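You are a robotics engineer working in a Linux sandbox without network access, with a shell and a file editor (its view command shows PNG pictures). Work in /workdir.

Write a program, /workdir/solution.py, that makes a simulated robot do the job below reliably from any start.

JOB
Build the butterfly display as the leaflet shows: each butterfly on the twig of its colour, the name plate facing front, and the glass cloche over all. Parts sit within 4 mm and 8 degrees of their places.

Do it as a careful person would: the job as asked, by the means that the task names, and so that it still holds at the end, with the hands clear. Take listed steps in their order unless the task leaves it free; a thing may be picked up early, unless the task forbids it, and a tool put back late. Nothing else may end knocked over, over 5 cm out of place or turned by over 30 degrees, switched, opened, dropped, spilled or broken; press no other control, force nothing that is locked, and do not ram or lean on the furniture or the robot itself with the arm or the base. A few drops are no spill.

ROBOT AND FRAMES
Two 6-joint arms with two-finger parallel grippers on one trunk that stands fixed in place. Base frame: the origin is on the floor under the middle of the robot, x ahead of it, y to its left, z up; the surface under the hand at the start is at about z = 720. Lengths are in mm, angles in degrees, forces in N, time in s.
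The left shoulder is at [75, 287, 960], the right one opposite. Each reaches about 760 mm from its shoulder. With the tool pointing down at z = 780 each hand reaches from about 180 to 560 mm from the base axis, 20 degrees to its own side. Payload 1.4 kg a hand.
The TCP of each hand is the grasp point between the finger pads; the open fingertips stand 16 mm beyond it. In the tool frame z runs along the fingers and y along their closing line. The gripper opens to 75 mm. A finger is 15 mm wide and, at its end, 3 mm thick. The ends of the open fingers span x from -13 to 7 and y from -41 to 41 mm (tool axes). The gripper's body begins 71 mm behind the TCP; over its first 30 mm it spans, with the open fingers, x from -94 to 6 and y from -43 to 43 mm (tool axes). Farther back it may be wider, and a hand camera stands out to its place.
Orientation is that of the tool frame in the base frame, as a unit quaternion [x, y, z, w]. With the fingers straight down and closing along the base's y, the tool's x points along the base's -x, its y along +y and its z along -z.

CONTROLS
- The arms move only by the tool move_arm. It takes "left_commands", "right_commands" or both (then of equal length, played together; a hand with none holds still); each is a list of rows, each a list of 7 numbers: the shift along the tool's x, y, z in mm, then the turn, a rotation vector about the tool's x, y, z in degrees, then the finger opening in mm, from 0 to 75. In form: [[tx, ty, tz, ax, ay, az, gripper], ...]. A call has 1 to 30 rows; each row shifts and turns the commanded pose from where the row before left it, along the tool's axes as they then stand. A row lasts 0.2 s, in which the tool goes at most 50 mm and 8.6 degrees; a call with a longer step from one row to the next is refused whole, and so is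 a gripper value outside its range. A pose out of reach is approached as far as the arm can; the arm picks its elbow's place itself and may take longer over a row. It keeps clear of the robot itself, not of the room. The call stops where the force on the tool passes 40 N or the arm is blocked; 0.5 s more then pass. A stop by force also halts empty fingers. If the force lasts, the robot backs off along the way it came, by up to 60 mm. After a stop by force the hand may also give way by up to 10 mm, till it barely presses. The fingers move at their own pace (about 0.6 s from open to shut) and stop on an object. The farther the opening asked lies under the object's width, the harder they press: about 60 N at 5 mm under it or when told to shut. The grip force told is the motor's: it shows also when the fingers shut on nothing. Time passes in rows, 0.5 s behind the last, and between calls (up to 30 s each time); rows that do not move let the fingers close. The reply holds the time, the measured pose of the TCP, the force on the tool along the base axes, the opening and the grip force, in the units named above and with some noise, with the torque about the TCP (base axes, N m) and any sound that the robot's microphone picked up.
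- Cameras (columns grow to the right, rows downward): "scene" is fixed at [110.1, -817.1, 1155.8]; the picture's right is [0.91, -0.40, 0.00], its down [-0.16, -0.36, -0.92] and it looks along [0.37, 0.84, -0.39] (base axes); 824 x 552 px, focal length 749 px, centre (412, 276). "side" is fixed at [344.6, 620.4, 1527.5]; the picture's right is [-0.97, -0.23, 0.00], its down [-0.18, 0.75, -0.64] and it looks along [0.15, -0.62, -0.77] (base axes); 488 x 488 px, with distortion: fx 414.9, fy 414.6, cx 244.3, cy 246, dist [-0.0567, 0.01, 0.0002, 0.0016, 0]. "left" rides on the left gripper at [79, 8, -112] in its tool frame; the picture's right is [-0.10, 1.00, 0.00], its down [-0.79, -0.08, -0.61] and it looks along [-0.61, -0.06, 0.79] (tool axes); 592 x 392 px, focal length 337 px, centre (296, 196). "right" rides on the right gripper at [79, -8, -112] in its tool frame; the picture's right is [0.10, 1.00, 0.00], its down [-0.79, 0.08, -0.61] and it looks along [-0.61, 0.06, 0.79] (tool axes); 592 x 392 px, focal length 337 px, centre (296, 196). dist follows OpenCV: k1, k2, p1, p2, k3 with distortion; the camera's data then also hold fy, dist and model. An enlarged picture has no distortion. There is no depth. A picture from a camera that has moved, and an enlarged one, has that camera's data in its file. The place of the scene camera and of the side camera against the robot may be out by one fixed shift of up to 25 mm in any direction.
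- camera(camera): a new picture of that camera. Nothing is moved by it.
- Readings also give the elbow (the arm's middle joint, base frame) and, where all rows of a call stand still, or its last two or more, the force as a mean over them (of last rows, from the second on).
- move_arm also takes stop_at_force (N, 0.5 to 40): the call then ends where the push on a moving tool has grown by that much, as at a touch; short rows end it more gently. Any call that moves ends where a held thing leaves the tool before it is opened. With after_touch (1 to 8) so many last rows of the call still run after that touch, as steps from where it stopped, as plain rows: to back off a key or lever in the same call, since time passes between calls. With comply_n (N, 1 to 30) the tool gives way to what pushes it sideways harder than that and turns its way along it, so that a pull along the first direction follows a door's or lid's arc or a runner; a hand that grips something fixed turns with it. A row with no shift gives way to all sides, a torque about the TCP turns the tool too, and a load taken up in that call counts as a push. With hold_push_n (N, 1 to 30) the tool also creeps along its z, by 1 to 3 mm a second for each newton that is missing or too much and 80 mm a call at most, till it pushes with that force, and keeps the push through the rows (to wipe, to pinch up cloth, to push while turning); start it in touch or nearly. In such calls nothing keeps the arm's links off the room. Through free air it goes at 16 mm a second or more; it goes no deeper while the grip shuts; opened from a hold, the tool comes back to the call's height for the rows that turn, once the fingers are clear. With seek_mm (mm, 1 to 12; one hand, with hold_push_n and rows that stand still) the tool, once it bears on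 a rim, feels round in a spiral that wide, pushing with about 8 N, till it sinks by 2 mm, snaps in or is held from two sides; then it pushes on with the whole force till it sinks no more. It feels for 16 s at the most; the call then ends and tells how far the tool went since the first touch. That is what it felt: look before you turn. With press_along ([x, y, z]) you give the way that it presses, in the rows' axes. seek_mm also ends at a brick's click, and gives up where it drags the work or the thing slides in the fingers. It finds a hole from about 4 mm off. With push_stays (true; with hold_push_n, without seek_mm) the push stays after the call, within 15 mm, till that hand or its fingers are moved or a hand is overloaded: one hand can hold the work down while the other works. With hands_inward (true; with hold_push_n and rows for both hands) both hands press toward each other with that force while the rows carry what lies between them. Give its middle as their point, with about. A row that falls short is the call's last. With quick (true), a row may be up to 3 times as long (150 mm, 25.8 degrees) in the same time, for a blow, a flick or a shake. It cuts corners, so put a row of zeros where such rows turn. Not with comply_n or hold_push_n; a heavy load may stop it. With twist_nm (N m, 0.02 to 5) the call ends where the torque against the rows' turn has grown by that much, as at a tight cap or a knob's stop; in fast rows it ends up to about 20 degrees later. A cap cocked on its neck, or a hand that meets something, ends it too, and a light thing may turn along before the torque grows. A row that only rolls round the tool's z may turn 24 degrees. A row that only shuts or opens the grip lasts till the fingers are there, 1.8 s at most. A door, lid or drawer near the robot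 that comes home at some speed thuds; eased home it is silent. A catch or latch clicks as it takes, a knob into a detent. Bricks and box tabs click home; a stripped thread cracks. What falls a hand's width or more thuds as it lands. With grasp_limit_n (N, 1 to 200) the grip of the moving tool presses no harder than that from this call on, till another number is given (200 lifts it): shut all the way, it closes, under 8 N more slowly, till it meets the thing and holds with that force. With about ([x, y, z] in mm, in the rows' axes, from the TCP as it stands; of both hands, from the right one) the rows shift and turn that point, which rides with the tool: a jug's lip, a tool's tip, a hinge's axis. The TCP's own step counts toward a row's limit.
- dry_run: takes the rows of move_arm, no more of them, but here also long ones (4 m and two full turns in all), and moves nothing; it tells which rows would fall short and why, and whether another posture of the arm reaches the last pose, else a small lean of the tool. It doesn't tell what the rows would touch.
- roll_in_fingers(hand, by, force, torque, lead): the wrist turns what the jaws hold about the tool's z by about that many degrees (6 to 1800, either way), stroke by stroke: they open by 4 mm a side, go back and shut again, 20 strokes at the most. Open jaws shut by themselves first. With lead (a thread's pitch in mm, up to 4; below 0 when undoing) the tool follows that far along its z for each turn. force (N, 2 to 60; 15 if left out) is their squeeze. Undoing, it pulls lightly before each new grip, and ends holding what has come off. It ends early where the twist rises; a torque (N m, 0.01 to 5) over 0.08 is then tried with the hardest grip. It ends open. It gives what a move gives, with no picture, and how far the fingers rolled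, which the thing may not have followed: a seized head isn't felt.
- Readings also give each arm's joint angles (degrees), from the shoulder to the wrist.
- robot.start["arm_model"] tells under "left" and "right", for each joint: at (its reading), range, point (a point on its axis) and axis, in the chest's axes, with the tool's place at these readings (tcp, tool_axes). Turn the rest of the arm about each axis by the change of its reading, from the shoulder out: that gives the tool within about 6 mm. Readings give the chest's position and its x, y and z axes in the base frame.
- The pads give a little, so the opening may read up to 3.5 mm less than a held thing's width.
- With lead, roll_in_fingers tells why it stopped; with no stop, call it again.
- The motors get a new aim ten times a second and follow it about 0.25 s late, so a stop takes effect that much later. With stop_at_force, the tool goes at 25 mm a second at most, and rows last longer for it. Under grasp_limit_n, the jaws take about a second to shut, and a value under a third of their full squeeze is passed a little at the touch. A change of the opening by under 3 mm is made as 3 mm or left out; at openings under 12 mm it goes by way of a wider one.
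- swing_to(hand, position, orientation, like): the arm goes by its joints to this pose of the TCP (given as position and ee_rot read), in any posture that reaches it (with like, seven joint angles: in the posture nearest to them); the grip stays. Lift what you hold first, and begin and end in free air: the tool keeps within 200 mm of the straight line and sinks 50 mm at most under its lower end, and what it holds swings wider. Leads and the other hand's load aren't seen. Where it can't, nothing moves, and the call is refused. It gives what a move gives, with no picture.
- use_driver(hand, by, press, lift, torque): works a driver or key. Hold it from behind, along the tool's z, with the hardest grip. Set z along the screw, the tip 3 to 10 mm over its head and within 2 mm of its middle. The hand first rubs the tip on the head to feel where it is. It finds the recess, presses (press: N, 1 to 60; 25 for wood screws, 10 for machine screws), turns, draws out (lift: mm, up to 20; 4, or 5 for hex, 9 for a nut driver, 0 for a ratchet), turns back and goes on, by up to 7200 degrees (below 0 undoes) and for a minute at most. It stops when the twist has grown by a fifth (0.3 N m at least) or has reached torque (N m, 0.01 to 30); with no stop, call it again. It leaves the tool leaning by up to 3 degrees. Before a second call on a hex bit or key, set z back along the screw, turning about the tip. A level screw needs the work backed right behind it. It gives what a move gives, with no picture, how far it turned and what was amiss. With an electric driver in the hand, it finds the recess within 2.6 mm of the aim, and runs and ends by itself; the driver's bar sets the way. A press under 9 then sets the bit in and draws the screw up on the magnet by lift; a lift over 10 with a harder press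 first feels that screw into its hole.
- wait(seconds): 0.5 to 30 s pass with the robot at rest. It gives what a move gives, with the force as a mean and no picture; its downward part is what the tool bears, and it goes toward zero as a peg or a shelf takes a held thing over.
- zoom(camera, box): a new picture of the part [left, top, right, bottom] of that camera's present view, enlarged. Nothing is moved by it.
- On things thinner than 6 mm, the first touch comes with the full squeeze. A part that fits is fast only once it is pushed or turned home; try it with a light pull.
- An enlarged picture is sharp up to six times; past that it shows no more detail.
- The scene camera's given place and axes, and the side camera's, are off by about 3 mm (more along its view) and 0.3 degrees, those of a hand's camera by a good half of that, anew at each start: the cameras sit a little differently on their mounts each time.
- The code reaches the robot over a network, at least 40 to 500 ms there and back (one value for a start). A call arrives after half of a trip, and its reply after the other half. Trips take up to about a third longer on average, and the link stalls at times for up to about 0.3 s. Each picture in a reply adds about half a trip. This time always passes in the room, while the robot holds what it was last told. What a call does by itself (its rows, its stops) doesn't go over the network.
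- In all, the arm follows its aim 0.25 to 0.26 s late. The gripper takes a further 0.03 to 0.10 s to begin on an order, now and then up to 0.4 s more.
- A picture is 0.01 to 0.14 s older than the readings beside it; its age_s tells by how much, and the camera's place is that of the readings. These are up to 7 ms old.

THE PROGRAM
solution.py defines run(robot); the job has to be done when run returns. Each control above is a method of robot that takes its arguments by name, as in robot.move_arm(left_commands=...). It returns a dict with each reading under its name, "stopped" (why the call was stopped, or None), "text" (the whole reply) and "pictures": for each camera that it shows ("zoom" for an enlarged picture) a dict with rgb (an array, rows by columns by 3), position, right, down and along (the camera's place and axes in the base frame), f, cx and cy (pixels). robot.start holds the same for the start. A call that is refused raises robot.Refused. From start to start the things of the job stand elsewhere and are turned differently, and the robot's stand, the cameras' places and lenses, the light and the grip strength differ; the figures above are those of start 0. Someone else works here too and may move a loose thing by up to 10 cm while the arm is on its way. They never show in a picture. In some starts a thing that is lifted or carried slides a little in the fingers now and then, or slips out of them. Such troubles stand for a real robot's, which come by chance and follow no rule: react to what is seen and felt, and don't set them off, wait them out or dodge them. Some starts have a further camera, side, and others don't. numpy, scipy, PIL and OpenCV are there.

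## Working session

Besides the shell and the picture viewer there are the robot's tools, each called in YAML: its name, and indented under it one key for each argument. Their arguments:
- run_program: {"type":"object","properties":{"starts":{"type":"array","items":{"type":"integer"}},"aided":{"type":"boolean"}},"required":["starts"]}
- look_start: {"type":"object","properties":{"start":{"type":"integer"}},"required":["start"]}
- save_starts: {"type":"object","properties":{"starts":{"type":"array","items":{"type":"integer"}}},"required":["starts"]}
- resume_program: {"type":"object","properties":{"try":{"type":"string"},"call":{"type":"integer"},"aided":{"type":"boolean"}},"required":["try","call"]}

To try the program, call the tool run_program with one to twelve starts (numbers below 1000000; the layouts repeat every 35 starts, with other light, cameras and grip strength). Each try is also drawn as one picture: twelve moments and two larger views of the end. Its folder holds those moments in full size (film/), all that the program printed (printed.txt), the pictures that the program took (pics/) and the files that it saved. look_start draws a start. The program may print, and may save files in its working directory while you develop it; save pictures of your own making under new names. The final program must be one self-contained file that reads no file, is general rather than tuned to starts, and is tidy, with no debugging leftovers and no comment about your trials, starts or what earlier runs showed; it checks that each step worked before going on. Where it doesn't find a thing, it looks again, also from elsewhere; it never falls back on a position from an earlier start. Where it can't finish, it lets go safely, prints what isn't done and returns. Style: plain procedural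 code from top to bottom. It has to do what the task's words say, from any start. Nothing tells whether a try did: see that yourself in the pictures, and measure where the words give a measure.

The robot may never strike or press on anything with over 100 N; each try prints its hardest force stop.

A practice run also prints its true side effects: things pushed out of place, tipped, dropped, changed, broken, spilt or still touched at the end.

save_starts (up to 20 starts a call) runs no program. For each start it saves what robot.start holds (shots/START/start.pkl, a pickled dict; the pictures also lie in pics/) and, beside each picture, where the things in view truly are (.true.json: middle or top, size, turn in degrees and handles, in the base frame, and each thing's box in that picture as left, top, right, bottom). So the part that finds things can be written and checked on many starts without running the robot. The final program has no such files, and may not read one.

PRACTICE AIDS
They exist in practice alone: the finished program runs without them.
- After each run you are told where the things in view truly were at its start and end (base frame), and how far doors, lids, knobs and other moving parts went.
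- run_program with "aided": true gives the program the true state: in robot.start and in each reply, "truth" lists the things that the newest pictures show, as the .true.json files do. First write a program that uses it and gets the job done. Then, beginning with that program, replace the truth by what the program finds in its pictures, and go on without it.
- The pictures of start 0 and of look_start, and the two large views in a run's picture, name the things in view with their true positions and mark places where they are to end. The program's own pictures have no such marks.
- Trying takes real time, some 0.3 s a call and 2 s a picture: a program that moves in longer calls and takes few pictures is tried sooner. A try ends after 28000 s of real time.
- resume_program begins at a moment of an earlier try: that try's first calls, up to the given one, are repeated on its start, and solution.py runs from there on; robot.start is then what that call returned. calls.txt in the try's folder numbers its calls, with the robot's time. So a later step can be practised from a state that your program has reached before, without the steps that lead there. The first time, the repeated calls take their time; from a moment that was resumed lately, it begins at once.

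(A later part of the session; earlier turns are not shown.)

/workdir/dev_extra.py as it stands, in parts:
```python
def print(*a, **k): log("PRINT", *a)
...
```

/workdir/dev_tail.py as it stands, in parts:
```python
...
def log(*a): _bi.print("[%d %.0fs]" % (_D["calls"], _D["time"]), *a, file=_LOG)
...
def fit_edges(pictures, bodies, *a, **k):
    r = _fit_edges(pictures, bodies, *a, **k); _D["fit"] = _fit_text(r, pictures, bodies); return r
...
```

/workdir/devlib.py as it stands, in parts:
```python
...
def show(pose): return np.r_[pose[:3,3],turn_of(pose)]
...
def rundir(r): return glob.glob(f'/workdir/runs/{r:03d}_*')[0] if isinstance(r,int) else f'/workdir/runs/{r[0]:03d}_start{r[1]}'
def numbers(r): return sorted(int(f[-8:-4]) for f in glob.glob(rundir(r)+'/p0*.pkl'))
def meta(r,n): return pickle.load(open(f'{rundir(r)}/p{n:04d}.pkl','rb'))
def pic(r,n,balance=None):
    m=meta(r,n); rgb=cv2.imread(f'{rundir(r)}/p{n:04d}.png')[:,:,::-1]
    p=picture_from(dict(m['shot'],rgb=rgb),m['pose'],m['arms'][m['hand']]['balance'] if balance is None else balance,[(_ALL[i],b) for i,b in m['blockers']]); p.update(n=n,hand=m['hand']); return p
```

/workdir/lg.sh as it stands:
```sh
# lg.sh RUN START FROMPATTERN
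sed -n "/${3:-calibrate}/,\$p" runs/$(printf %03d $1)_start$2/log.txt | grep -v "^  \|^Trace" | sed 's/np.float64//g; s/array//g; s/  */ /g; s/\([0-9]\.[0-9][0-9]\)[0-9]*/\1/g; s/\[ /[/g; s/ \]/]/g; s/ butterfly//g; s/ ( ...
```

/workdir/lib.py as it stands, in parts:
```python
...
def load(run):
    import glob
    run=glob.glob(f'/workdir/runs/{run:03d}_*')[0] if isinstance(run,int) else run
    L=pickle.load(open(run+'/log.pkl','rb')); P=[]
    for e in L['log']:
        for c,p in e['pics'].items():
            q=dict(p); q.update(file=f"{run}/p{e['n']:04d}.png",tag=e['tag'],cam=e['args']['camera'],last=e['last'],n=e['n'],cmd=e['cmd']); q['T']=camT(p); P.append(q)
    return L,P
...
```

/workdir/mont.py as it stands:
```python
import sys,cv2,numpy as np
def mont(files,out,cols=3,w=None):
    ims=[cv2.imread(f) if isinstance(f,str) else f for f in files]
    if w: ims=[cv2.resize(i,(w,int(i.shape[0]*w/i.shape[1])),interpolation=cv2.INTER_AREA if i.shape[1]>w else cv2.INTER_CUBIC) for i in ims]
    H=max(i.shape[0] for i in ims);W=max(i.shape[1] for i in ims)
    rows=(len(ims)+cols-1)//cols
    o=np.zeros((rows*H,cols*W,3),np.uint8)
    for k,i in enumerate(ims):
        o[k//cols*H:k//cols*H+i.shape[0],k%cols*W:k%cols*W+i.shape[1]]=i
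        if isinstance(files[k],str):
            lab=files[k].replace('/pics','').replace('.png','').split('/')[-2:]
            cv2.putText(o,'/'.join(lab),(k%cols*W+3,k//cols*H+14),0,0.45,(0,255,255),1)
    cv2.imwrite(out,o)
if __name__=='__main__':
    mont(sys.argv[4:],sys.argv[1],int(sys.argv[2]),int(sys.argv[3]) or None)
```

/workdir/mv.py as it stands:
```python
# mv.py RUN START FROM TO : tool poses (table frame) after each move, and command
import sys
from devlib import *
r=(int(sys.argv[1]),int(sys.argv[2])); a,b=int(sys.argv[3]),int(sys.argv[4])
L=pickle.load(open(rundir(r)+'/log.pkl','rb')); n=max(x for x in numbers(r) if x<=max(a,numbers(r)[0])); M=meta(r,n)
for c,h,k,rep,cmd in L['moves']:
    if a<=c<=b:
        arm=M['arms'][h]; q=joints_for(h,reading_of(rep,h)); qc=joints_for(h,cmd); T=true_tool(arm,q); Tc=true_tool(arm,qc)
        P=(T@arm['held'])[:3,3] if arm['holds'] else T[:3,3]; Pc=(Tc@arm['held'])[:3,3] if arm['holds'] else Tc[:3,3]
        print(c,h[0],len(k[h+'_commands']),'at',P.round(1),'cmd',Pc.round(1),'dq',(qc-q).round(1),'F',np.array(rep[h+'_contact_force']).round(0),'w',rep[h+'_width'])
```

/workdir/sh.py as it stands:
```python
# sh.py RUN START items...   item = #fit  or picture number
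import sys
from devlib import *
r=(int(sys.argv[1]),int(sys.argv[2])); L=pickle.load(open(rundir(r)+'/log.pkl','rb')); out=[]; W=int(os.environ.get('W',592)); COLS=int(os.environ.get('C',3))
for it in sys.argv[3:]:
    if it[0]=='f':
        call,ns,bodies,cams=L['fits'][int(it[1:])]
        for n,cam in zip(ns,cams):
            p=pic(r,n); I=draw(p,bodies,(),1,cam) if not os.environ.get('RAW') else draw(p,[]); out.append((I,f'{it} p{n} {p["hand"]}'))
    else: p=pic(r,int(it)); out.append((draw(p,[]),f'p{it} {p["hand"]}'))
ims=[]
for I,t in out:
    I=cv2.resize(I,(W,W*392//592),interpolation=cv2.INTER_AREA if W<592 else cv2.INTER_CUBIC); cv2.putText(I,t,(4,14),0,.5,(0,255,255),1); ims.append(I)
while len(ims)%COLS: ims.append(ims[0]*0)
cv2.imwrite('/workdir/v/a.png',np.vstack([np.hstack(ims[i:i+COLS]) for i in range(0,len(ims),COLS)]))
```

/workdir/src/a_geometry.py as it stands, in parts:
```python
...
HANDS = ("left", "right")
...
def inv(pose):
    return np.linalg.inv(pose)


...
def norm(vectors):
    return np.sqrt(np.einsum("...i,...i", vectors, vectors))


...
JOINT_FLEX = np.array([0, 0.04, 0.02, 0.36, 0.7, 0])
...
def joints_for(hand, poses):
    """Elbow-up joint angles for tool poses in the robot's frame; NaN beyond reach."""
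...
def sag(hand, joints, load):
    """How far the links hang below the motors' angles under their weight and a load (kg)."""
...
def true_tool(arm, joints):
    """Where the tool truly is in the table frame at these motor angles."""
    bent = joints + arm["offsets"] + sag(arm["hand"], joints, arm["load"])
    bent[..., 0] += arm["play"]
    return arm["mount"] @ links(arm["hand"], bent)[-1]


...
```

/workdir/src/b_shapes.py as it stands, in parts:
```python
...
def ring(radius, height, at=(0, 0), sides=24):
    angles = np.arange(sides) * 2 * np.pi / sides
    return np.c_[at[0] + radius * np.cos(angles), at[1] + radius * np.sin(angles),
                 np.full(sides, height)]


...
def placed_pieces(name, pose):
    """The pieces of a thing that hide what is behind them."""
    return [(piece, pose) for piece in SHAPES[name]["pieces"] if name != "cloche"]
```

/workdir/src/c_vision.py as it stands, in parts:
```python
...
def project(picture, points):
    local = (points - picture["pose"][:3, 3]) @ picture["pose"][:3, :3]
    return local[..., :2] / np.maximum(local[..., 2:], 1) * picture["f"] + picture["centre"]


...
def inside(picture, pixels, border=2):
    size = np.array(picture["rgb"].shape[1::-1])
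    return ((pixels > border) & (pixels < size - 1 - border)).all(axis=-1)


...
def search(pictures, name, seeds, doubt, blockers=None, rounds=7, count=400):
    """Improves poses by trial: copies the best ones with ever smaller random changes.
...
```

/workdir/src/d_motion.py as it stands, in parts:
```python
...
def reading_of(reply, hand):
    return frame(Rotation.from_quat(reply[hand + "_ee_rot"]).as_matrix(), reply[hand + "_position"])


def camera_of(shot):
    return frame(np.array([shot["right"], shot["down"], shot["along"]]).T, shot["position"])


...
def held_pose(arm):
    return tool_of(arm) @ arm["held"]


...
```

View /workdir/v/a.png

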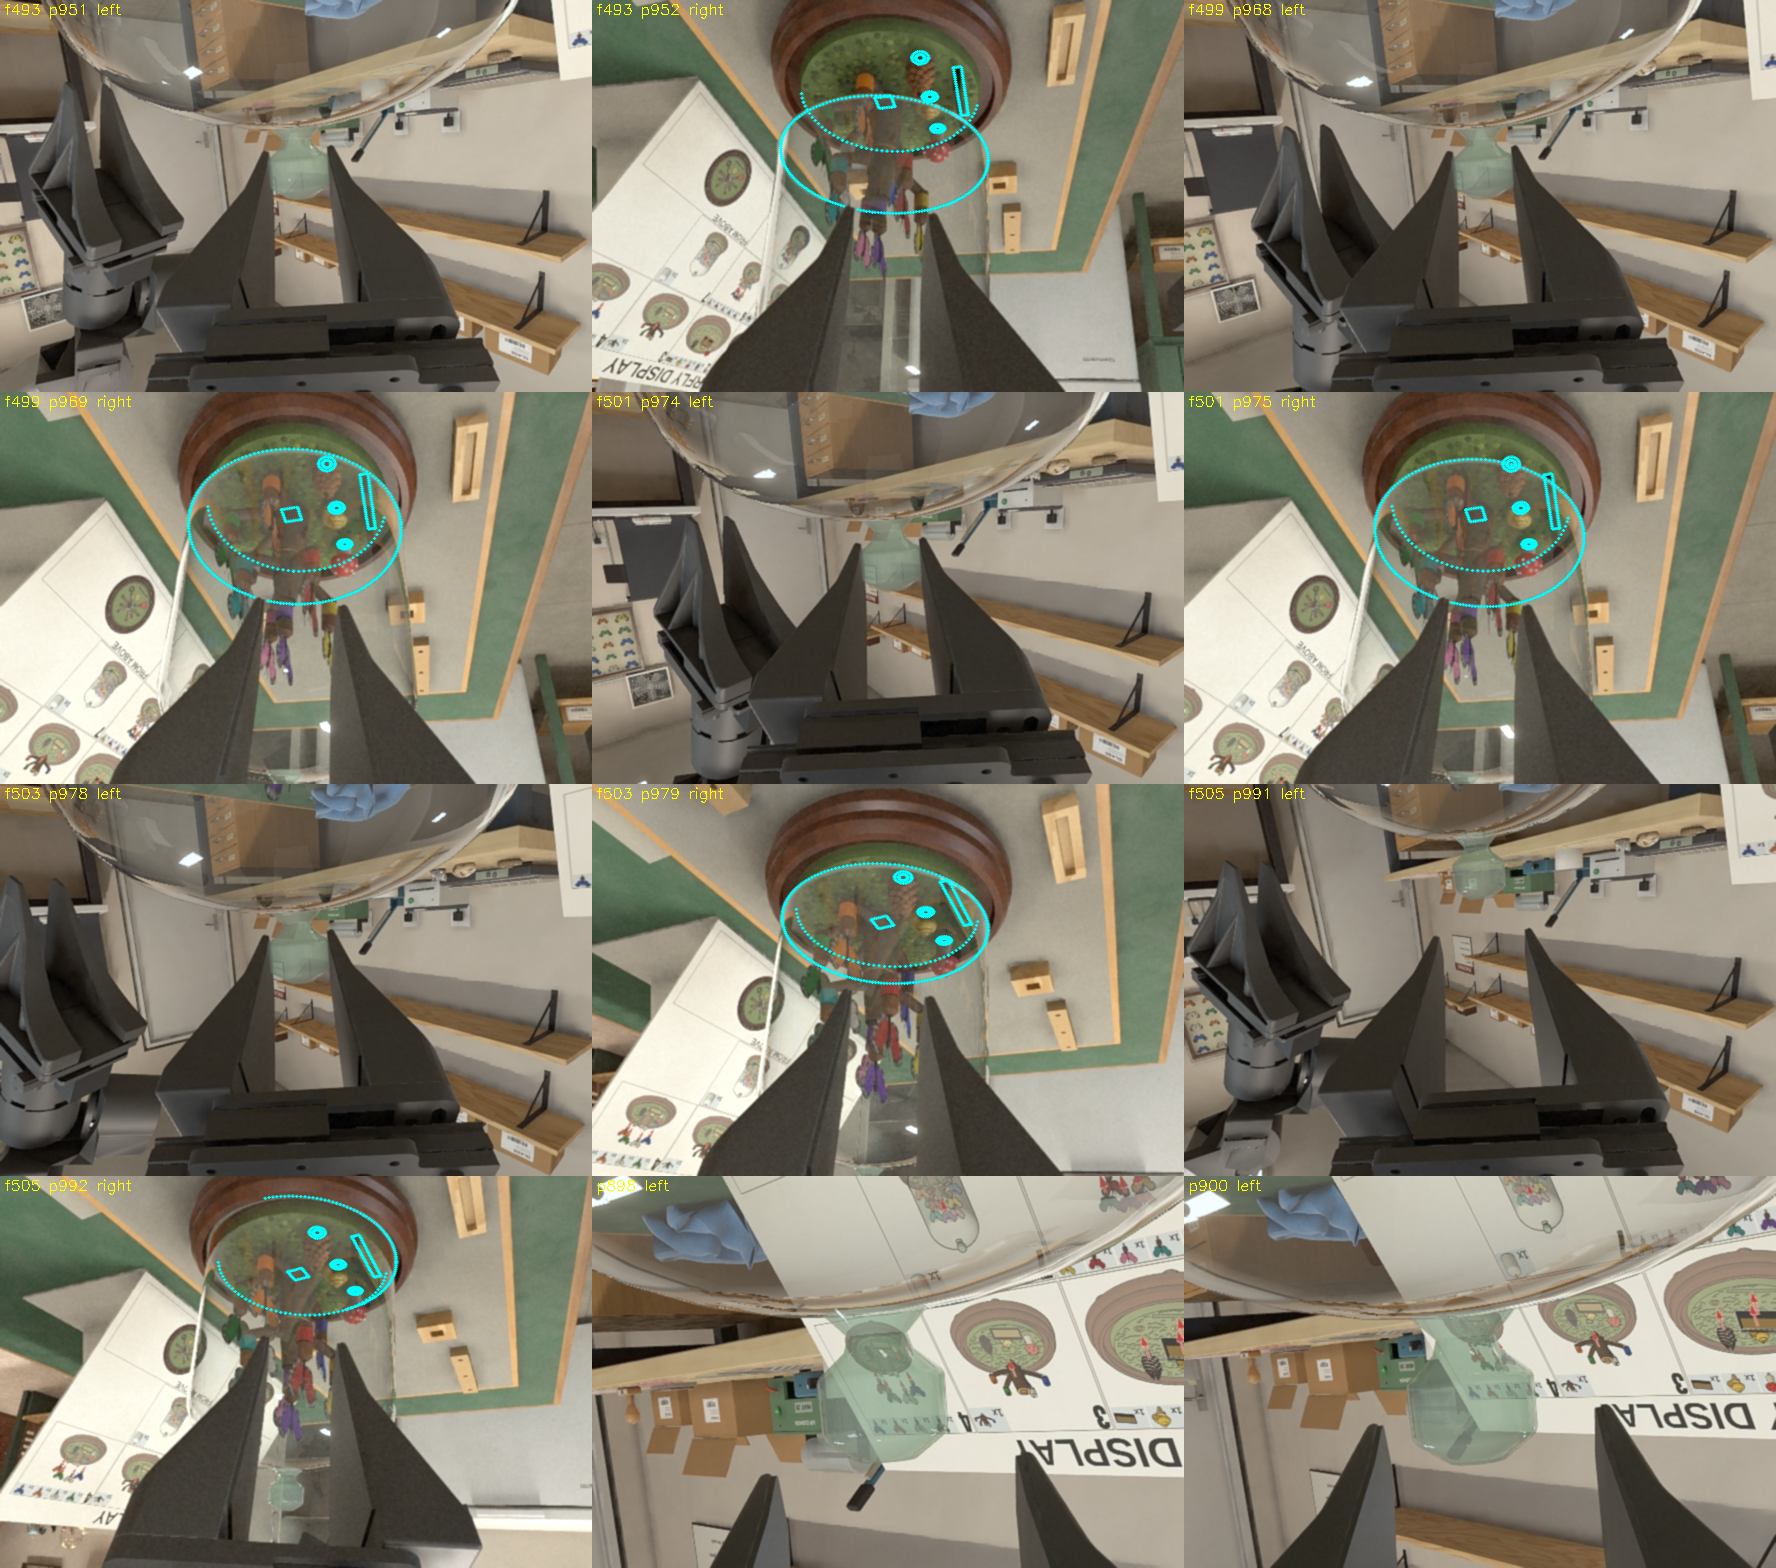

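```bash
cd /workdir && cat > t.py <<'E'
from devlib import *
rows=[]
for r in [(17,0),(17,7),(17,9),(17,15),(16,7),(18,7)]:
    L=pickle.load(open(rundir(r)+'/log.pkl','rb')); last={}
    for c,h,k,rep,cmd in L['moves']:
        q=joints_for(h,reading_of(rep,h)); qc=joints_for(h,cmd); R=np.array(k[h+'_commands'])
        if h in last and not rep['stopped']:
            q0,qc0,g0=last[h]; rows.append(np.r_[r[1],h=='left',len(R),qc-qc0,q-q0,qc0-q0,qc-q,norm(R[:,:3].sum(0)),abs(R[-1,6]-g0),q,sag(h,q,0)/np.maximum(JOINT_FLEX,1e-9)])
        last[h]=q,qc,R[-1,6]
D=np.array(rows); D=D[np.isfinite(D).all(1)]; pickle.dump(D,open('v/D.pkl','wb'))
n,dc,dj,e0,e1,dist,dg=D[:,2],D[:,3:9],D[:,9:15],D[:,15:21],D[:,21:27],D[:,27],D[:,28]
print(len(D))
big=(dist>30)
for st in (0,7,9,15):
  for left in (0,1):
    m=big&(D[:,0]==st)&(D[:,1]==left)&(np.abs(e1).max(1)<3); out=[]
    for j in range(6):
        mm=m&(np.abs(dc[:,j])>2); A=np.c_[np.ones(mm.sum()),np.sign(dc[mm,j]),D[mm,35+j] if j in(1,2,3,4) else 0*dc[mm,j]]; x=np.linalg.lstsq(A,e1[mm,j],rcond=None)[0]; out.append('%.2f%+.2fs%+.3ft(%.2f)'%(*x,np.std(e1[mm,j]-A@x)))
    print(st,left,m.sum(),' '.join(out))
E
python3 t.py; cat plot.py | head -20
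```

```text
3813
0 0 261 -0.14+0.13s+0.000t(0.35) 0.02+0.20s+0.017t(0.61) 1.40+0.28s-0.401t(0.71) 0.37+0.13s+0.053t(0.64) 0.02+0.10s+0.104t(0.51) -0.15+0.16s+0.000t(0.42)
0 1 252 -0.53+0.12s+0.000t(0.59) -0.21+0.18s+0.038t(0.55) 0.07+0.19s-0.062t(0.77) 0.74+0.08s-0.113t(1.09) 0.44+0.07s+0.357t(0.55) -0.15+0.17s+0.000t(0.36)
7 0 222 -0.01+0.06s+0.000t(0.32) 0.32+0.31s-0.017t(0.48) 0.08+0.16s-0.071t(0.69) 0.37+0.09s-0.111t(0.47) 0.03+0.17s+0.062t(0.21) 0.08+0.13s+0.000t(0.35)
7 1 130 0.02+0.12s+0.000t(0.23) 0.18+0.28s-0.012t(0.44) -0.87+0.17s+0.189t(0.58) -0.11+0.11s-0.126t(0.43) -0.13+0.15s+0.020t(0.21) 0.01+0.11s+0.000t(0.25)
9 0 89 0.22+0.09s+0.000t(0.24) 0.10+0.26s-0.011t(0.36) 3.24+0.05s-0.632t(0.47) -0.14-0.01s+0.221t(0.32) -0.09+0.16s-0.010t(0.23) 0.25+0.17s+0.000t(0.32)
9 1 61 0.04+0.06s+0.000t(0.16) 0.24+0.33s+0.002t(0.28) 0.86+0.24s-0.228t(0.51) -0.13+0.21s+0.145t(0.38) -0.02+0.15s+0.135t(0.17) 0.04+0.15s+0.000t(0.15)
15 0 75 -0.10+0.09s+0.000t(0.13) 0.09+0.26s+0.013t(0.28) -0.26+0.17s-0.008t(0.33) 0.13+0.10s+0.079t(0.28) 0.10+0.16s+0.152t(0.16) -0.07+0.11s+0.000t(0.14)
15 1 62 0.04+0.13s+0.000t(0.16) 0.38+0.30s-0.041t(0.29) 0.11+0.11s-0.025t(0.46) -0.17+0.10s+0.192t(0.36) 0.02+0.20s+0.151t(0.16) 0.03+0.14s+0.000t(0.19)
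import numpy as np,cv2
def panel(x,y,c=None,xl=3,yl=1.3,w=280,h=240,t=''):
    I=np.full((h,w,3),255,'u1')
    for g in np.arange(-5,5.1,1): cv2.line(I,(int((g/xl+1)*w/2),0),(int((g/xl+1)*w/2),h),(150,)*3 if g==0 else (225,)*3)
    for g in np.arange(-5,5.1,.5): cv2.line(I,(0,int((1-g/yl)*h/2)),(w,int((1-g/yl)*h/2)),(150,)*3 if g==0 else (225,)*3)
    for i in range(len(x)): cv2.circle(I,(int((x[i]/xl+1)*w/2),int((1-y[i]/yl)*h/2)),1,(0,0,220) if c is not None and c[i]>0 else (200,60,0),-1)
    cv2.rectangle(I,(0,0),(w-1,h-1),(0,0,0)); cv2.putText(I,t,(4,14),0,.45,(0,0,0),1); return I
def save(rows): cv2.imwrite('/workdir/v/a.png',np.vstack([np.hstack(r) for r in rows]))
```

```bash
cd /workdir && cat > t.py <<'E'
from devlib import *
for r in [(17,0),(17,7),(17,9)]:
  L=pickle.load(open(rundir(r)+'/log.pkl','rb'))
  for hand in HANDS:
    E=np.array([np.r_[c,show(inv(reading_of(rep,h))@cmd)] for c,h,k,rep,cmd in L['moves'] if h==hand])
    print(r,hand,' | '.join('%d:%s'%(a,np.median(E[(E[:,0]>=a)&(E[:,0]<a+300),1:],0).round(1)) for a in range(0,1500,300) if ((E[:,0]>=a)&(E[:,0]<a+300)).sum()>5))
D=pickle.load(open('v/D.pkl','rb'))
n,dc,dj,e0,e1,dist,dg=D[:,2],D[:,3:9],D[:,9:15],D[:,15:21],D[:,21:27],D[:,27],D[:,28]
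for lo,hi,nn in ((0,.01,2),(0.01,1.5,1),(1.5,3,1),(3,6,1),(3,6,2),(6,10,2),(10,20,None)):
    m=(dist>=lo)&(dist<hi)&((n==nn) if nn else True)&(np.abs(e1).max(1)<4)
    d=(dj-dc)[m]
    print(lo,hi,nn,m.sum(),'robust sd of dj-dc',(np.median(np.abs(d),0)*1.48).round(2),'gain',np.array([np.sum(dj[m,j]*dc[m,j])/max(np.sum(dc[m,j]**2),1e-9) for j in range(6)]).round(2))
E
python3 t.py
```

```text
(17, 0) left 0:[-0.5 -0.3  0.9 -0.   0.  -0.1] | 300:[-0.4 -0.2  0.4 -0.1  0.1 -0.1] | 600:[-0.2  0.5  0.7 -0.   0.  -0. ] | 900:[ 1.3 -3.  -3.4  0.1  0.2  0.3] | 1200:[ 1.5 -0.9 -4.4 -0.7  0.8  0.8]
(17, 0) right 0:[ 0.6  0.  -0.5 -0.1 -0.   0.1] | 300:[-0.4 -0.6 -0.5 -0.1  0.   0.2] | 600:[-0.6  0.7 -1.1  0.1  0.   0.1] | 900:[-1.9  0.2  3.3  0.   0.1  0.4] | 1200:[-1.2 -1.8 -1.8  0.1 -0.1 -0.1]
(17, 7) left 0:[ 0.3 -0.3  1.2  0.1  0.   0.1] | 300:[ 0.5 -0.3  1.   0.1 -0.  -0.1] | 600:[ 0.8  0.2  0.2  0.  -0.  -0.1] | 900:[ 1.2  0.3  0.6  0.  -0.  -0.1]
(17, 7) right 0:[ 0.1  0.5  0.9 -0.   0.   0.1] | 300:[ 0.  -0.   0.4  0.1  0.1  0. ] | 600:[-0.2  0.7 -0.4  0.   0.1  0. ] | 900:[ 0.4  1.3 -0.6  0.2  0.1  0.2]
(17, 9) left 0:[-0.1 -0.   0.9 -0.  -0.  -0. ] | 300:[ 0.9  0.3  1.9  0.   0.1 -0. ] | 600:[-1.6  0.1 -0.1 -0.2 -0.1  0. ]
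(17, 9) right 0:[-0.   0.1  0.8  0.  -0.  -0.1] | 300:[ 0.4  0.9  1.8 -0.   0.   0.1] | 600:[ 1.5 -2.   1.1  0.3 -0.   0.2]
0 0.01 2 168 robust sd of dj-dc [0.08 0.11 0.28 0.37 0.11 0.12] gain [0. 0. 0. 0. 0. 0.]
0.01 1.5 1 446 robust sd of dj-dc [0.09 0.14 0.23 0.26 0.12 0.15] gain [0.86 0.8  1.03 1.07 0.9  1.08]
1.5 3 1 582 robust sd of dj-dc [0.1  0.2  0.32 0.34 0.14 0.15] gain [0.96 0.88 1.09 1.1  0.92 0.95]
3 6 1 263 robust sd of dj-dc [0.11 0.3  0.35 0.35 0.15 0.18] gain [0.99 0.82 0.95 0.95 0.94 0.94]
3 6 2 56 robust sd of dj-dc [0.1  0.38 0.42 0.49 0.23 0.2 ] gain [1.04 0.63 0.76 0.75 0.91 0.69]
6 10 2 151 robust sd of dj-dc [0.1  0.36 0.45 0.43 0.14 0.16] gain [0.97 0.75 0.9  0.91 0.97 1.02]
10 20 None 368 robust sd of dj-dc [0.14 0.45 0.36 0.4  0.12 0.16] gain [0.96 0.91 0.96 0.96 0.98 1.  ]
```

```bash
cd /workdir && ./lg.sh 17 18 "===== name plate" | head -22 | cut -c1-150; python3 mv.py 17 18 392 412; python3 sh.py 17 18 $(./lg.sh 17 18 "===== name plate" | grep -o "match #[0-9]*" | sed -n '5,7p' | sed 's/match #/f/')
```

```text
[351 548s] ===== name plate
[356 559s] match #493 [354, 356] name plate [-138.7 2.4 -33. -0.2 -0.1 -0.1] d[1.5 -0.6 -1.7 -5.2 -2. -4.7] r0.74 s[0.78]
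[356 559s] locate
[356 559s] is_seated name plate False [-78.8 1.4 -24.9 -0.3 -0.3 0.]
[356 559s] plan name plate merit -4 right [0 1 19] y90 p10
[359 565s] match #495 [359] name plate [-144.4 2.1 -32.8 -0.2 2.5 0.4] d[-5.7 -0.3 0.2 -0. 2.5 0.4] r0.57 s[0.85]
[361 567s] match #496 [361] name plate [-144.8 2.3 -32.7 -1. 2.9 0.6] d[-0.4 0.2 0. -0.8 0.5 0.3] r0.62 s[0.76]
[367 576s] take width 3.9
[372 582s] match #498 [371, 372] name plate [-60. 1.7 14.6 1. -2.6 -0.3] d[0. -0.2 0.7 0.9 -2.5 -0.2] r0.63 s[0.67 0.83]
[378 588s] match #501 [377, 378] name plate [-62.6 4.5 1.3 -0.2 3.3 0.9] d[-2.2 4.3 -2. -0.2 2.9 1.] r0.61 s[0.62 0.46]
[382 592s] match #503 [381, 382] name plate [-58.8 0.3 5.7 -1.4 -0.9 -8.] d[0.7 0.9 0.7 -1.6 -1.2 -8.2] r0.60 s[0.48 0.82]
[388 598s] match #504 [387, 388] name plate [-60.7 -0.4 2.7 -2.5 3.3 -1.3] d[-0.2 -0. 0.5 -2.3 2.8 -1.] r0.56 s[0.51 0.76]
[392 602s] match #507 [391, 392] name plate [-56.5 3.7 3.7 -1.8 -1. -5.6] d[3.3 1.7 0.6 -2.2 -1.1 -5.7] r0.58 s[0.5 0.51]
[428 647s] sink False [0.23 0.01 7.49]
[428 647s] put TROUBLE it does not go in
[428 647s] PRINT name plate: it does not go in; trying again
[430 650s] plan name plate merit 0 right [-1 -8 17] y104 p15
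[436 655s] match #509 [435, 436] name plate [-60.1 1.3 14.5 -1.2 2.3 4.9] d[-0.4 -0.4 0.9 -1.4 2.3 4.8] r0.51 s[0.46 0.66]
[442 661s] match #510 [441, 442] name plate [-60.8 2.1 3.7 -0.6 2.2 -0.8] d[0.1 -0.8 -1.1 -0.9 2.2 -0.8] r0.53 s[0.47 0.58]
[448 667s] match #512 [447, 448] name plate [-61.4 2.8 5.8 -0.3 0.4 -0.6] d[0.1 -0.8 -0.5 -0.3 0.1 -0.6] r0.43 s[0.48 0.76]
[475 700s] sink False [0.59 0.51 8.73]
[475 700s] put TROUBLE it does not go in
393 r 2 at [-63.9  -1.8   3. ] cmd [-61.3  -1.2   7. ] dq [-0.1 -0.5 -0.1 -0.1 -0.1 -0.1] F [-2. -1. -1.] w 3.9
394 r 1 at [-62.4   0.1   5.3] cmd [-61.2  -0.    7.9] dq [-0.1 -0.2 -0.3  0.3  0.1 -0.2] F [ 5.  3. -1.] w 3.9
395 r 1 at [-63.7   0.3   4.5] cmd [-62.8   0.3   6.8] dq [-0.2 -0.1 -0.4  0.4  0.2 -0. ] F [3. 1. 0.] w 3.9
396 r 1 at [-65.1  -0.    5.4] cmd [-63.5   0.9   6.3] dq [-0.1  0.  -0.3 -0.1  0.2 -0. ] F [-2. -1. -0.] w 3.9
397 r 1 at [-64.1   0.8   5.2] cmd [-63.    1.5   3. ] dq [ 0.   0.2  0.2 -0.6  0.   0.1] F [-1. -2.  0.] w 3.9
398 r 1 at [-63.7   0.7   2.1] cmd [-63.2   1.4  -0.2] dq [ 0.1  0.1  0.4 -0.7 -0.1  0.2] F [-2. -0.  0.] w 3.9
399 r 2 at [-63.1   1.5   1.4] cmd [-63.8   1.   -7.7] dq [ 0.1  0.7  0.8 -1.2 -0.1 -0.4] F [6. 3. 5.] w 3.9
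400 r 2 at [-62.8   0.7   0.6] cmd [-65.2   0.6 -13.3] dq [ 0.1  1.1  1.2 -1.7 -0.  -0.6] F [-4. -1.  6.] w 3.9
401 r 1 at [-62.9   1.8   0.4] cmd [-66.3   0.6 -17. ] dq [-0.   1.6  1.  -1.6  0.2 -0.7] F [5. 3. 8.] w 3.9
402 r 1 at [-63.3   1.5   0.3] cmd [-67.9  -0.1 -14.4] dq [-0.   1.7  0.1 -0.3  0.4 -0.7] F [0. 1. 5.] w 3.9
403 r 1 at [-63.4   1.4   0.5] cmd [-68.7  -0.7 -13.9] dq [-0.1  1.7  0.2 -0.1  0.5 -0.7] F [1. 0. 3.] w 3.9
404 r 1 at [-63.1   0.6   0.5] cmd [-69.4  -1.3 -13.5] dq [-0.   1.4  0.7 -0.4  0.5 -0.4] F [3. 2. 4.] w 3.9
405 r 1 at [-63.3   1.    0.4] cmd [-70.   -1.9 -13.1] dq [-0.2  1.1  1.  -0.5  0.6 -0.1] F [-0.  1.  4.] w 3.9
406 r 1 at [-63.1   0.2   0.6] cmd [-70.6  -2.5 -12.6] dq [-0.1  1.4  0.4  0.2  0.6  0.1] F [-4. -1.  4.] w 3.9
407 r 1 at [-63.1   0.7   0.6] cmd [-71.1  -3.  -12.3] dq [-0.2  1.7 -0.2  0.9  0.6  0.2] F [3. 2. 4.] w 3.9
408 r 1 at [-63.    0.8   0.8] cmd [-71.7  -3.6 -12. ] dq [-0.2  1.4  0.2  0.8  0.6  0.1] F [2. 3. 4.] w 3.9
409 r 1 at [-63.1   0.7   0.7] cmd [-72.3  -4.4 -11.8] dq [-0.2  1.4  0.3  0.9  0.5 -0. ] F [2. 0. 3.] w 3.9
410 r 1 at [-63.1   0.6   0.8] cmd [-72.9  -5.2 -11.6] dq [-0.2  1.3  0.4  1.   0.4  0.1] F [2. 2. 4.] w 3.9
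411 r 1 at [-63.6   0.5   0.6] cmd [-73.4  -5.9 -11.4] dq [-0.2  1.4  0.2  1.2  0.4  0.1] F [-4. -1.  2.] w 3.9
412 r 2 at [-63.    0.3   0.1] cmd [-73.8  -6.7 -17.5] dq [-0.3  1.8  0.7  0.5  0.4  0. ] F [1. 1. 5.] w 3.9
```

View /workdir/v/a.png

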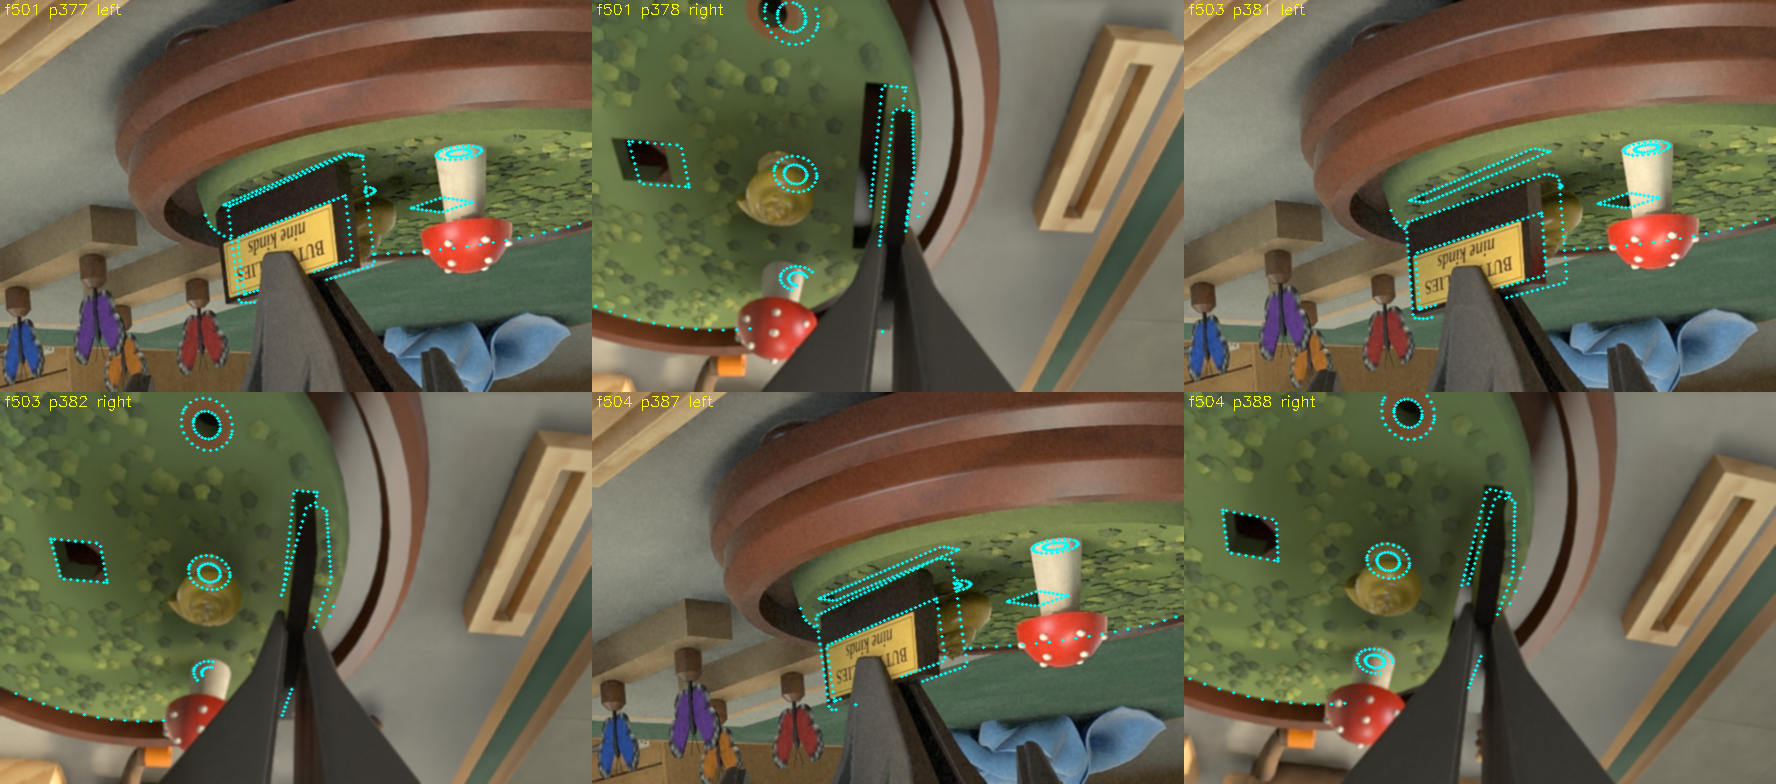

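```bash
cd /workdir && cat > sight.py <<'E'
from devlib import *
out={}
for r,top in [((17,18),430),((17,15),470),((17,9),620),((17,7),560),((17,0),640)]:
    S=[]; ns=[n for n in numbers(r) if n<top]; final=meta(r,ns[60])['arms']
    for n in ns:
        m=meta(r,n); h=m['hand']
        if 'base' not in m['poses']: continue
        arm=dict(final[h],play=m['arms'][h]['play'],load=0); p=pic(r,n,final[h]['balance']); q=joints_for(h,camera_of(m['shot'])@inv(arm['lens']))
        new=true_tool(arm,q)@arm['camera']; fix=new@inv(p['pose']); p['blockers']=[(a,fix@b if i<8 else b) for i,(a,b) in enumerate(p['blockers'])]; p['pose']=new
        if inside(p,project(p,ring(50,0))).mean()<.45: continue
        bl=[x for k,v in m['poses'].items() if k not in('base','tray') for x in placed_pieces(k,v)]
        for a in m['arms'].values():
            if a['holds']: bl+=placed_pieces(a['holds'],held_pose(a))
        best=None
        for st in (np.eye(4),search([p],'base',[np.eye(4)],(4,4,4,.3,.3,.3),bl)[0]):
            b=dict(name='base',pose=st,doubt=(10,2)); _,M=fit_edges([p],[b],bl,reaches=(4,3,2.5,1.5,1,.7),slack=(.4,.04))
            if best is None or b['support']>best[0]['support']: best=b,M
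        b,M=best
        if b['support']>.72: S.append((n,h,q,arm['play'],inv(p['pose'])@b['pose'],np.linalg.cholesky(inv(inv(M)[:6,:6])).T,show(b['pose']),b['support']))
    out[r]=(S,final); print(r,len(S),flush=True)
pickle.dump(out,open('v/sight.pkl','wb'))
E
time python3 sight.py; python3 - <<'E'
import pickle,numpy as np
np.set_printoptions(precision=1,suppress=True,linewidth=200)
o=pickle.load(open('/workdir/v/sight.pkl','rb'))
S,f=o[(17,18)]
for s in S:
    if s[1]=='right': print(s[0],s[2].round(0),s[6],'%.2f'%s[7])
E
```

```text
(17, 18) 60
(17, 15) 63
(17, 9) 79
(17, 7) 72
(17, 0) 77
7 [ 20.  15.  93.  46.   9. -18.] [-0.4  0.2 -0.2  0.  -0.1  0.1] 0.90
9 [ -2.  49.  44.  81.  37. -90.] [ 7.4 -5.7  0.9 -0.1 -0.1 -0. ] 0.77
11 [ 51.  51.  57.  65. -38.  82.] [-1.   0.1  0.4 -0.   0.1 -0. ] 0.90
13 [ 50.   3. 115.  31. -28.  40.] [-0.1 -0.   0.2  0.  -0.  -0. ] 0.95
15 [ 24.  56.  43.  64.   9. -39.] [ 8.6 -1.9 -0.4  0.3 -0.6 -0.2] 0.93
17 [ -3.  29.  81.  55.  36. -75.] [-2.4  0.8 -0.7  0.   0.2  0.3] 0.81
19 [ 30. -10. 129.  20.  -4.   1.] [-0.3  0.7  0.7 -0.1  0.   0. ] 0.94
21 [35. 34. 52. 75. -9. 30.] [ 0.3 -0.5 -1.3 -0.  -0.   0. ] 0.88
23 [ 38.  25.  89.  39. -17.  30.] [ 1.   0.5 -0.2  0.  -0.1 -0. ] 0.91
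25 [  7.   1. 118.  27.  24. -38.] [-0.7  0.1 -0.1  0.   0.1  0. ] 0.89
65 [ 39.   0. 118.  36. -11.  21.] [-1.3  0.5  0.9 -0.1 -0.1  0.3] 0.90
67 [ 51.  28.  82.  64. -24.  83.] [-1.3 -0.5  0.8 -0.1 -0.1  0.1] 0.90
69 [ 33.  21. 100.  41. -32.  61.] [ 0.9 -1.5 -0.6 -0.4 -0.  -0.2] 0.95
71 [  7.  -1. 129.  14.   3.  -8.] [ 0.2 -2.3 -0.  -0.2  0.   0.3] 0.88
75 [-37.  15. 109.  42.  31. -74.] [-2.6 -5.5 -3.1 -0.5  0.7  0.4] 0.72
230 [ 25.  27.  79.  66.  13. -74.] [-3.5  3.3 -2.1  0.9 -0.3  0.4] 0.88
232 [ 37.  -4. 122.  34.  -0.  -3.] [-2.4  0.6  1.7  0.4  0.2  0.9] 0.87
234 [40. 32. 69. 73. -4. 60.] [-0.6 -1.3 -0.4 -0.2 -0.   0.3] 0.80
236 [36. 25. 79. 70. -4. 68.] [ 0.3 -2.5 -0.8 -0.4 -0.2  0.3] 0.85
238 [ 36. -11. 128.  35.  -5.   8.] [-2.1 -0.9  2.2  0.   0.1  0.2] 0.86
240 [ 29.  24.  80.  69.   3. -59.] [-3.5  2.6 -1.4  0.5  0.1 -0.2] 0.82
281 [ 23.   9. 147. -34.  10. -11.] [ 0.5  2.4 -1.9  0.   0.2  0.2] 0.93
285 [ 23.   9. 147. -34.  10. -11.] [-0.1  3.2 -1.8  0.   0.2  0.3] 0.92
291 [ 23.   9. 147. -34.  10. -11.] [-0.1  3.2 -1.9  0.   0.2  0.3] 0.95
295 [ 23.   9. 147. -34.  10. -11.] [-0.1  3.2 -1.9  0.   0.2  0.3] 0.94
304 [ 23.   9. 147. -34.  10. -11.] [-0.1  3.2 -1.8  0.   0.2  0.3] 0.92
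329 [ 21.  15. 139. -29.  21. -20.] [ 0.5  2.2 -2.1  0.1  0.2  0.2] 0.85
335 [ 21.  15. 139. -29.  21. -20.] [ 0.5  2.1 -2.1  0.1  0.2  0.2] 0.84
340 [ 21.  15. 139. -29.  21. -20.] [ 0.4  2.  -2.1  0.1  0.2  0.2] 0.86
351 [ 21.  15. 139. -29.  21. -20.] [ 0.   1.8 -1.9  0.1  0.2  0.1] 0.77
354 [ 36.  18. 127.  -4.  -0.  -3.] [ 0.1  3.9 -2.  -0.   0.7  0.8] 0.78
372 [ 32.  59.  52.  59.   8. -62.] [ 0.2  2.2 -2.1  0.5  0.3  0.1] 0.88
382 [ 32.  59.  54.  58.   8. -62.] [ 0.   3.  -2.3  0.7  0.1 -0.1] 0.92
388 [ 31.  60.  52.  60.  10. -70.] [ 0.2  2.6 -2.3  0.5  0.1 -0. ] 0.88
392 [ 31.  55.  62.  51.  11. -71.] [-3.6  4.2 -2.8  0.6  0.   0. ] 0.81
real	0m51.280s
user	0m51.650s
sys	0m0.516s
```

```bash
cd /workdir && cat > t.py <<'E'
from devlib import *
o=pickle.load(open('/workdir/v/sight.pkl','rb')); r=(17,18); S,f=o[r]
L=pickle.load(open(rundir(r)+'/log.pkl','rb'))
for s in S:
    n,h=s[:2]
    if h=='right' and (n<30 or n>360):
        c,hh,k,rep,cmd=[x for x in L['moves'] if x[0]<n][-1]; m=meta(r,n)
        print(n,s[6].round(1),'move->shot',show(inv(reading_of(rep,h)@f[h]['lens'])@camera_of(m['shot'])).round(1),'age',m['shot'].get('age_s'),rep[h+'_joint angles'],'play',round(s[3],2))
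E
python3 t.py; grep -v "^ \|^$" runs/017_start18/calls.txt | sed -n 5,16p;  python3 sh.py 17 18 9 15 388 392
```

```text
7 [-0.4  0.2 -0.2  0.  -0.1  0.1] move->shot [0.3 0.3 0.2 0.1 0.  0. ] age 0.092 [20.1, 14.6, 0.0, 93.3, 45.8, 81.1, -17.6] play 0.1
9 [ 7.4 -5.7  0.9 -0.1 -0.1 -0. ] move->shot [ 0.5 -0.   0.1 -0.   0.   0.1] age 0.069 [-2.4, 49.0, 0.0, 44.7, 81.0, 52.8, -89.9] play 0.1
11 [-1.   0.1  0.4 -0.   0.1 -0. ] move->shot [ 0.   0.  -0.4 -0.   0.1  0. ] age 0.073 [51.0, 50.5, 0.0, 56.7, 65.2, 127.8, 81.8] play -0.1
13 [-0.1 -0.   0.2  0.  -0.  -0. ] move->shot [-0.4 -1.2 -0.2 -0.1  0.1 -0.1] age 0.071 [50.3, 3.3, 0.0, 114.8, 31.1, 118.4, 39.8] play 0.1
15 [ 8.6 -1.9 -0.4  0.3 -0.6 -0.2] move->shot [-0.4 -0.  -0.6  0.  -0.1  0.1] age 0.067 [24.4, 55.7, 0.0, 42.7, 63.9, 81.2, -38.8] play 0.1
17 [-2.4  0.8 -0.7  0.   0.2  0.3] move->shot [ 0.5 -0.2  0.8 -0.1  0.2  0. ] age 0.079 [-3.2, 28.7, 0.0, 81.4, 54.9, 54.3, -75.3] play 0.1
19 [-0.3  0.7  0.7 -0.1  0.   0. ] move->shot [ 0.   0.2 -0.1 -0.   0.2  0.1] age 0.089 [29.8, -9.6, 0.0, 128.6, 19.6, 94.0, 0.8] play -0.1
21 [ 0.3 -0.5 -1.3 -0.  -0.   0. ] move->shot [ 0.   0.3 -0.5 -0.1 -0.   0.1] age 0.061 [35.4, 34.5, 0.0, 52.1, 75.5, 99.2, 30.3] play -0.1
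23 [ 1.   0.5 -0.2  0.  -0.1 -0. ] move->shot [-0.   0.   0.1  0.1  0.1 -0. ] age 0.081 [37.5, 25.3, 0.0, 88.9, 38.8, 106.7, 30.5] play -0.1
25 [-0.7  0.1 -0.1  0.   0.1  0. ] move->shot [ 0.2 -0.2 -0.1 -0.   0.1  0.1] age 0.068 [6.8, 1.4, 0.0, 117.5, 27.1, 66.4, -38.5] play 0.1
372 [ 0.2  2.2 -2.1  0.5  0.3  0.1] move->shot [-0.1  0.2  0.  -0.1  0.2  0.1] age 0.072 [32.1, 58.6, 0.0, 52.2, 59.1, 82.0, -61.7] play 0.1
382 [ 0.   3.  -2.3  0.7  0.1 -0.1] move->shot [ 0.7  0.1  0.9 -0.1 -0.1 -0.1] age 0.09 [31.5, 59.1, 0.0, 53.1, 58.0, 82.5, -61.7] play 0.1
388 [ 0.2  2.6 -2.3  0.5  0.1 -0. ] move->shot [-0.1  0.7  0.3 -0.1  0.2  0. ] age 0.067 [30.9, 60.0, 0.0, 52.0, 60.2, 80.1, -70.0] play 0.1
392 [-3.6  4.2 -2.8  0.6  0.   0. ] move->shot [ 0.1  0.3  0.5 -0.   0.1  0.1] age 0.079 [30.7, 54.5, 0.0, 62.5, 51.2, 79.2, -71.4] play 0.1
5 8.0 s zoom
6 9.9 s move_arm
7 10.2 s zoom
8 13.1 s move_arm
9 13.3 s zoom
10 18.6 s move_arm
11 18.8 s zoom
12 21.3 s move_arm
13 21.5 s zoom
14 24.9 s move_arm
15 25.1 s zoom
16 27.5 s move_arm
```

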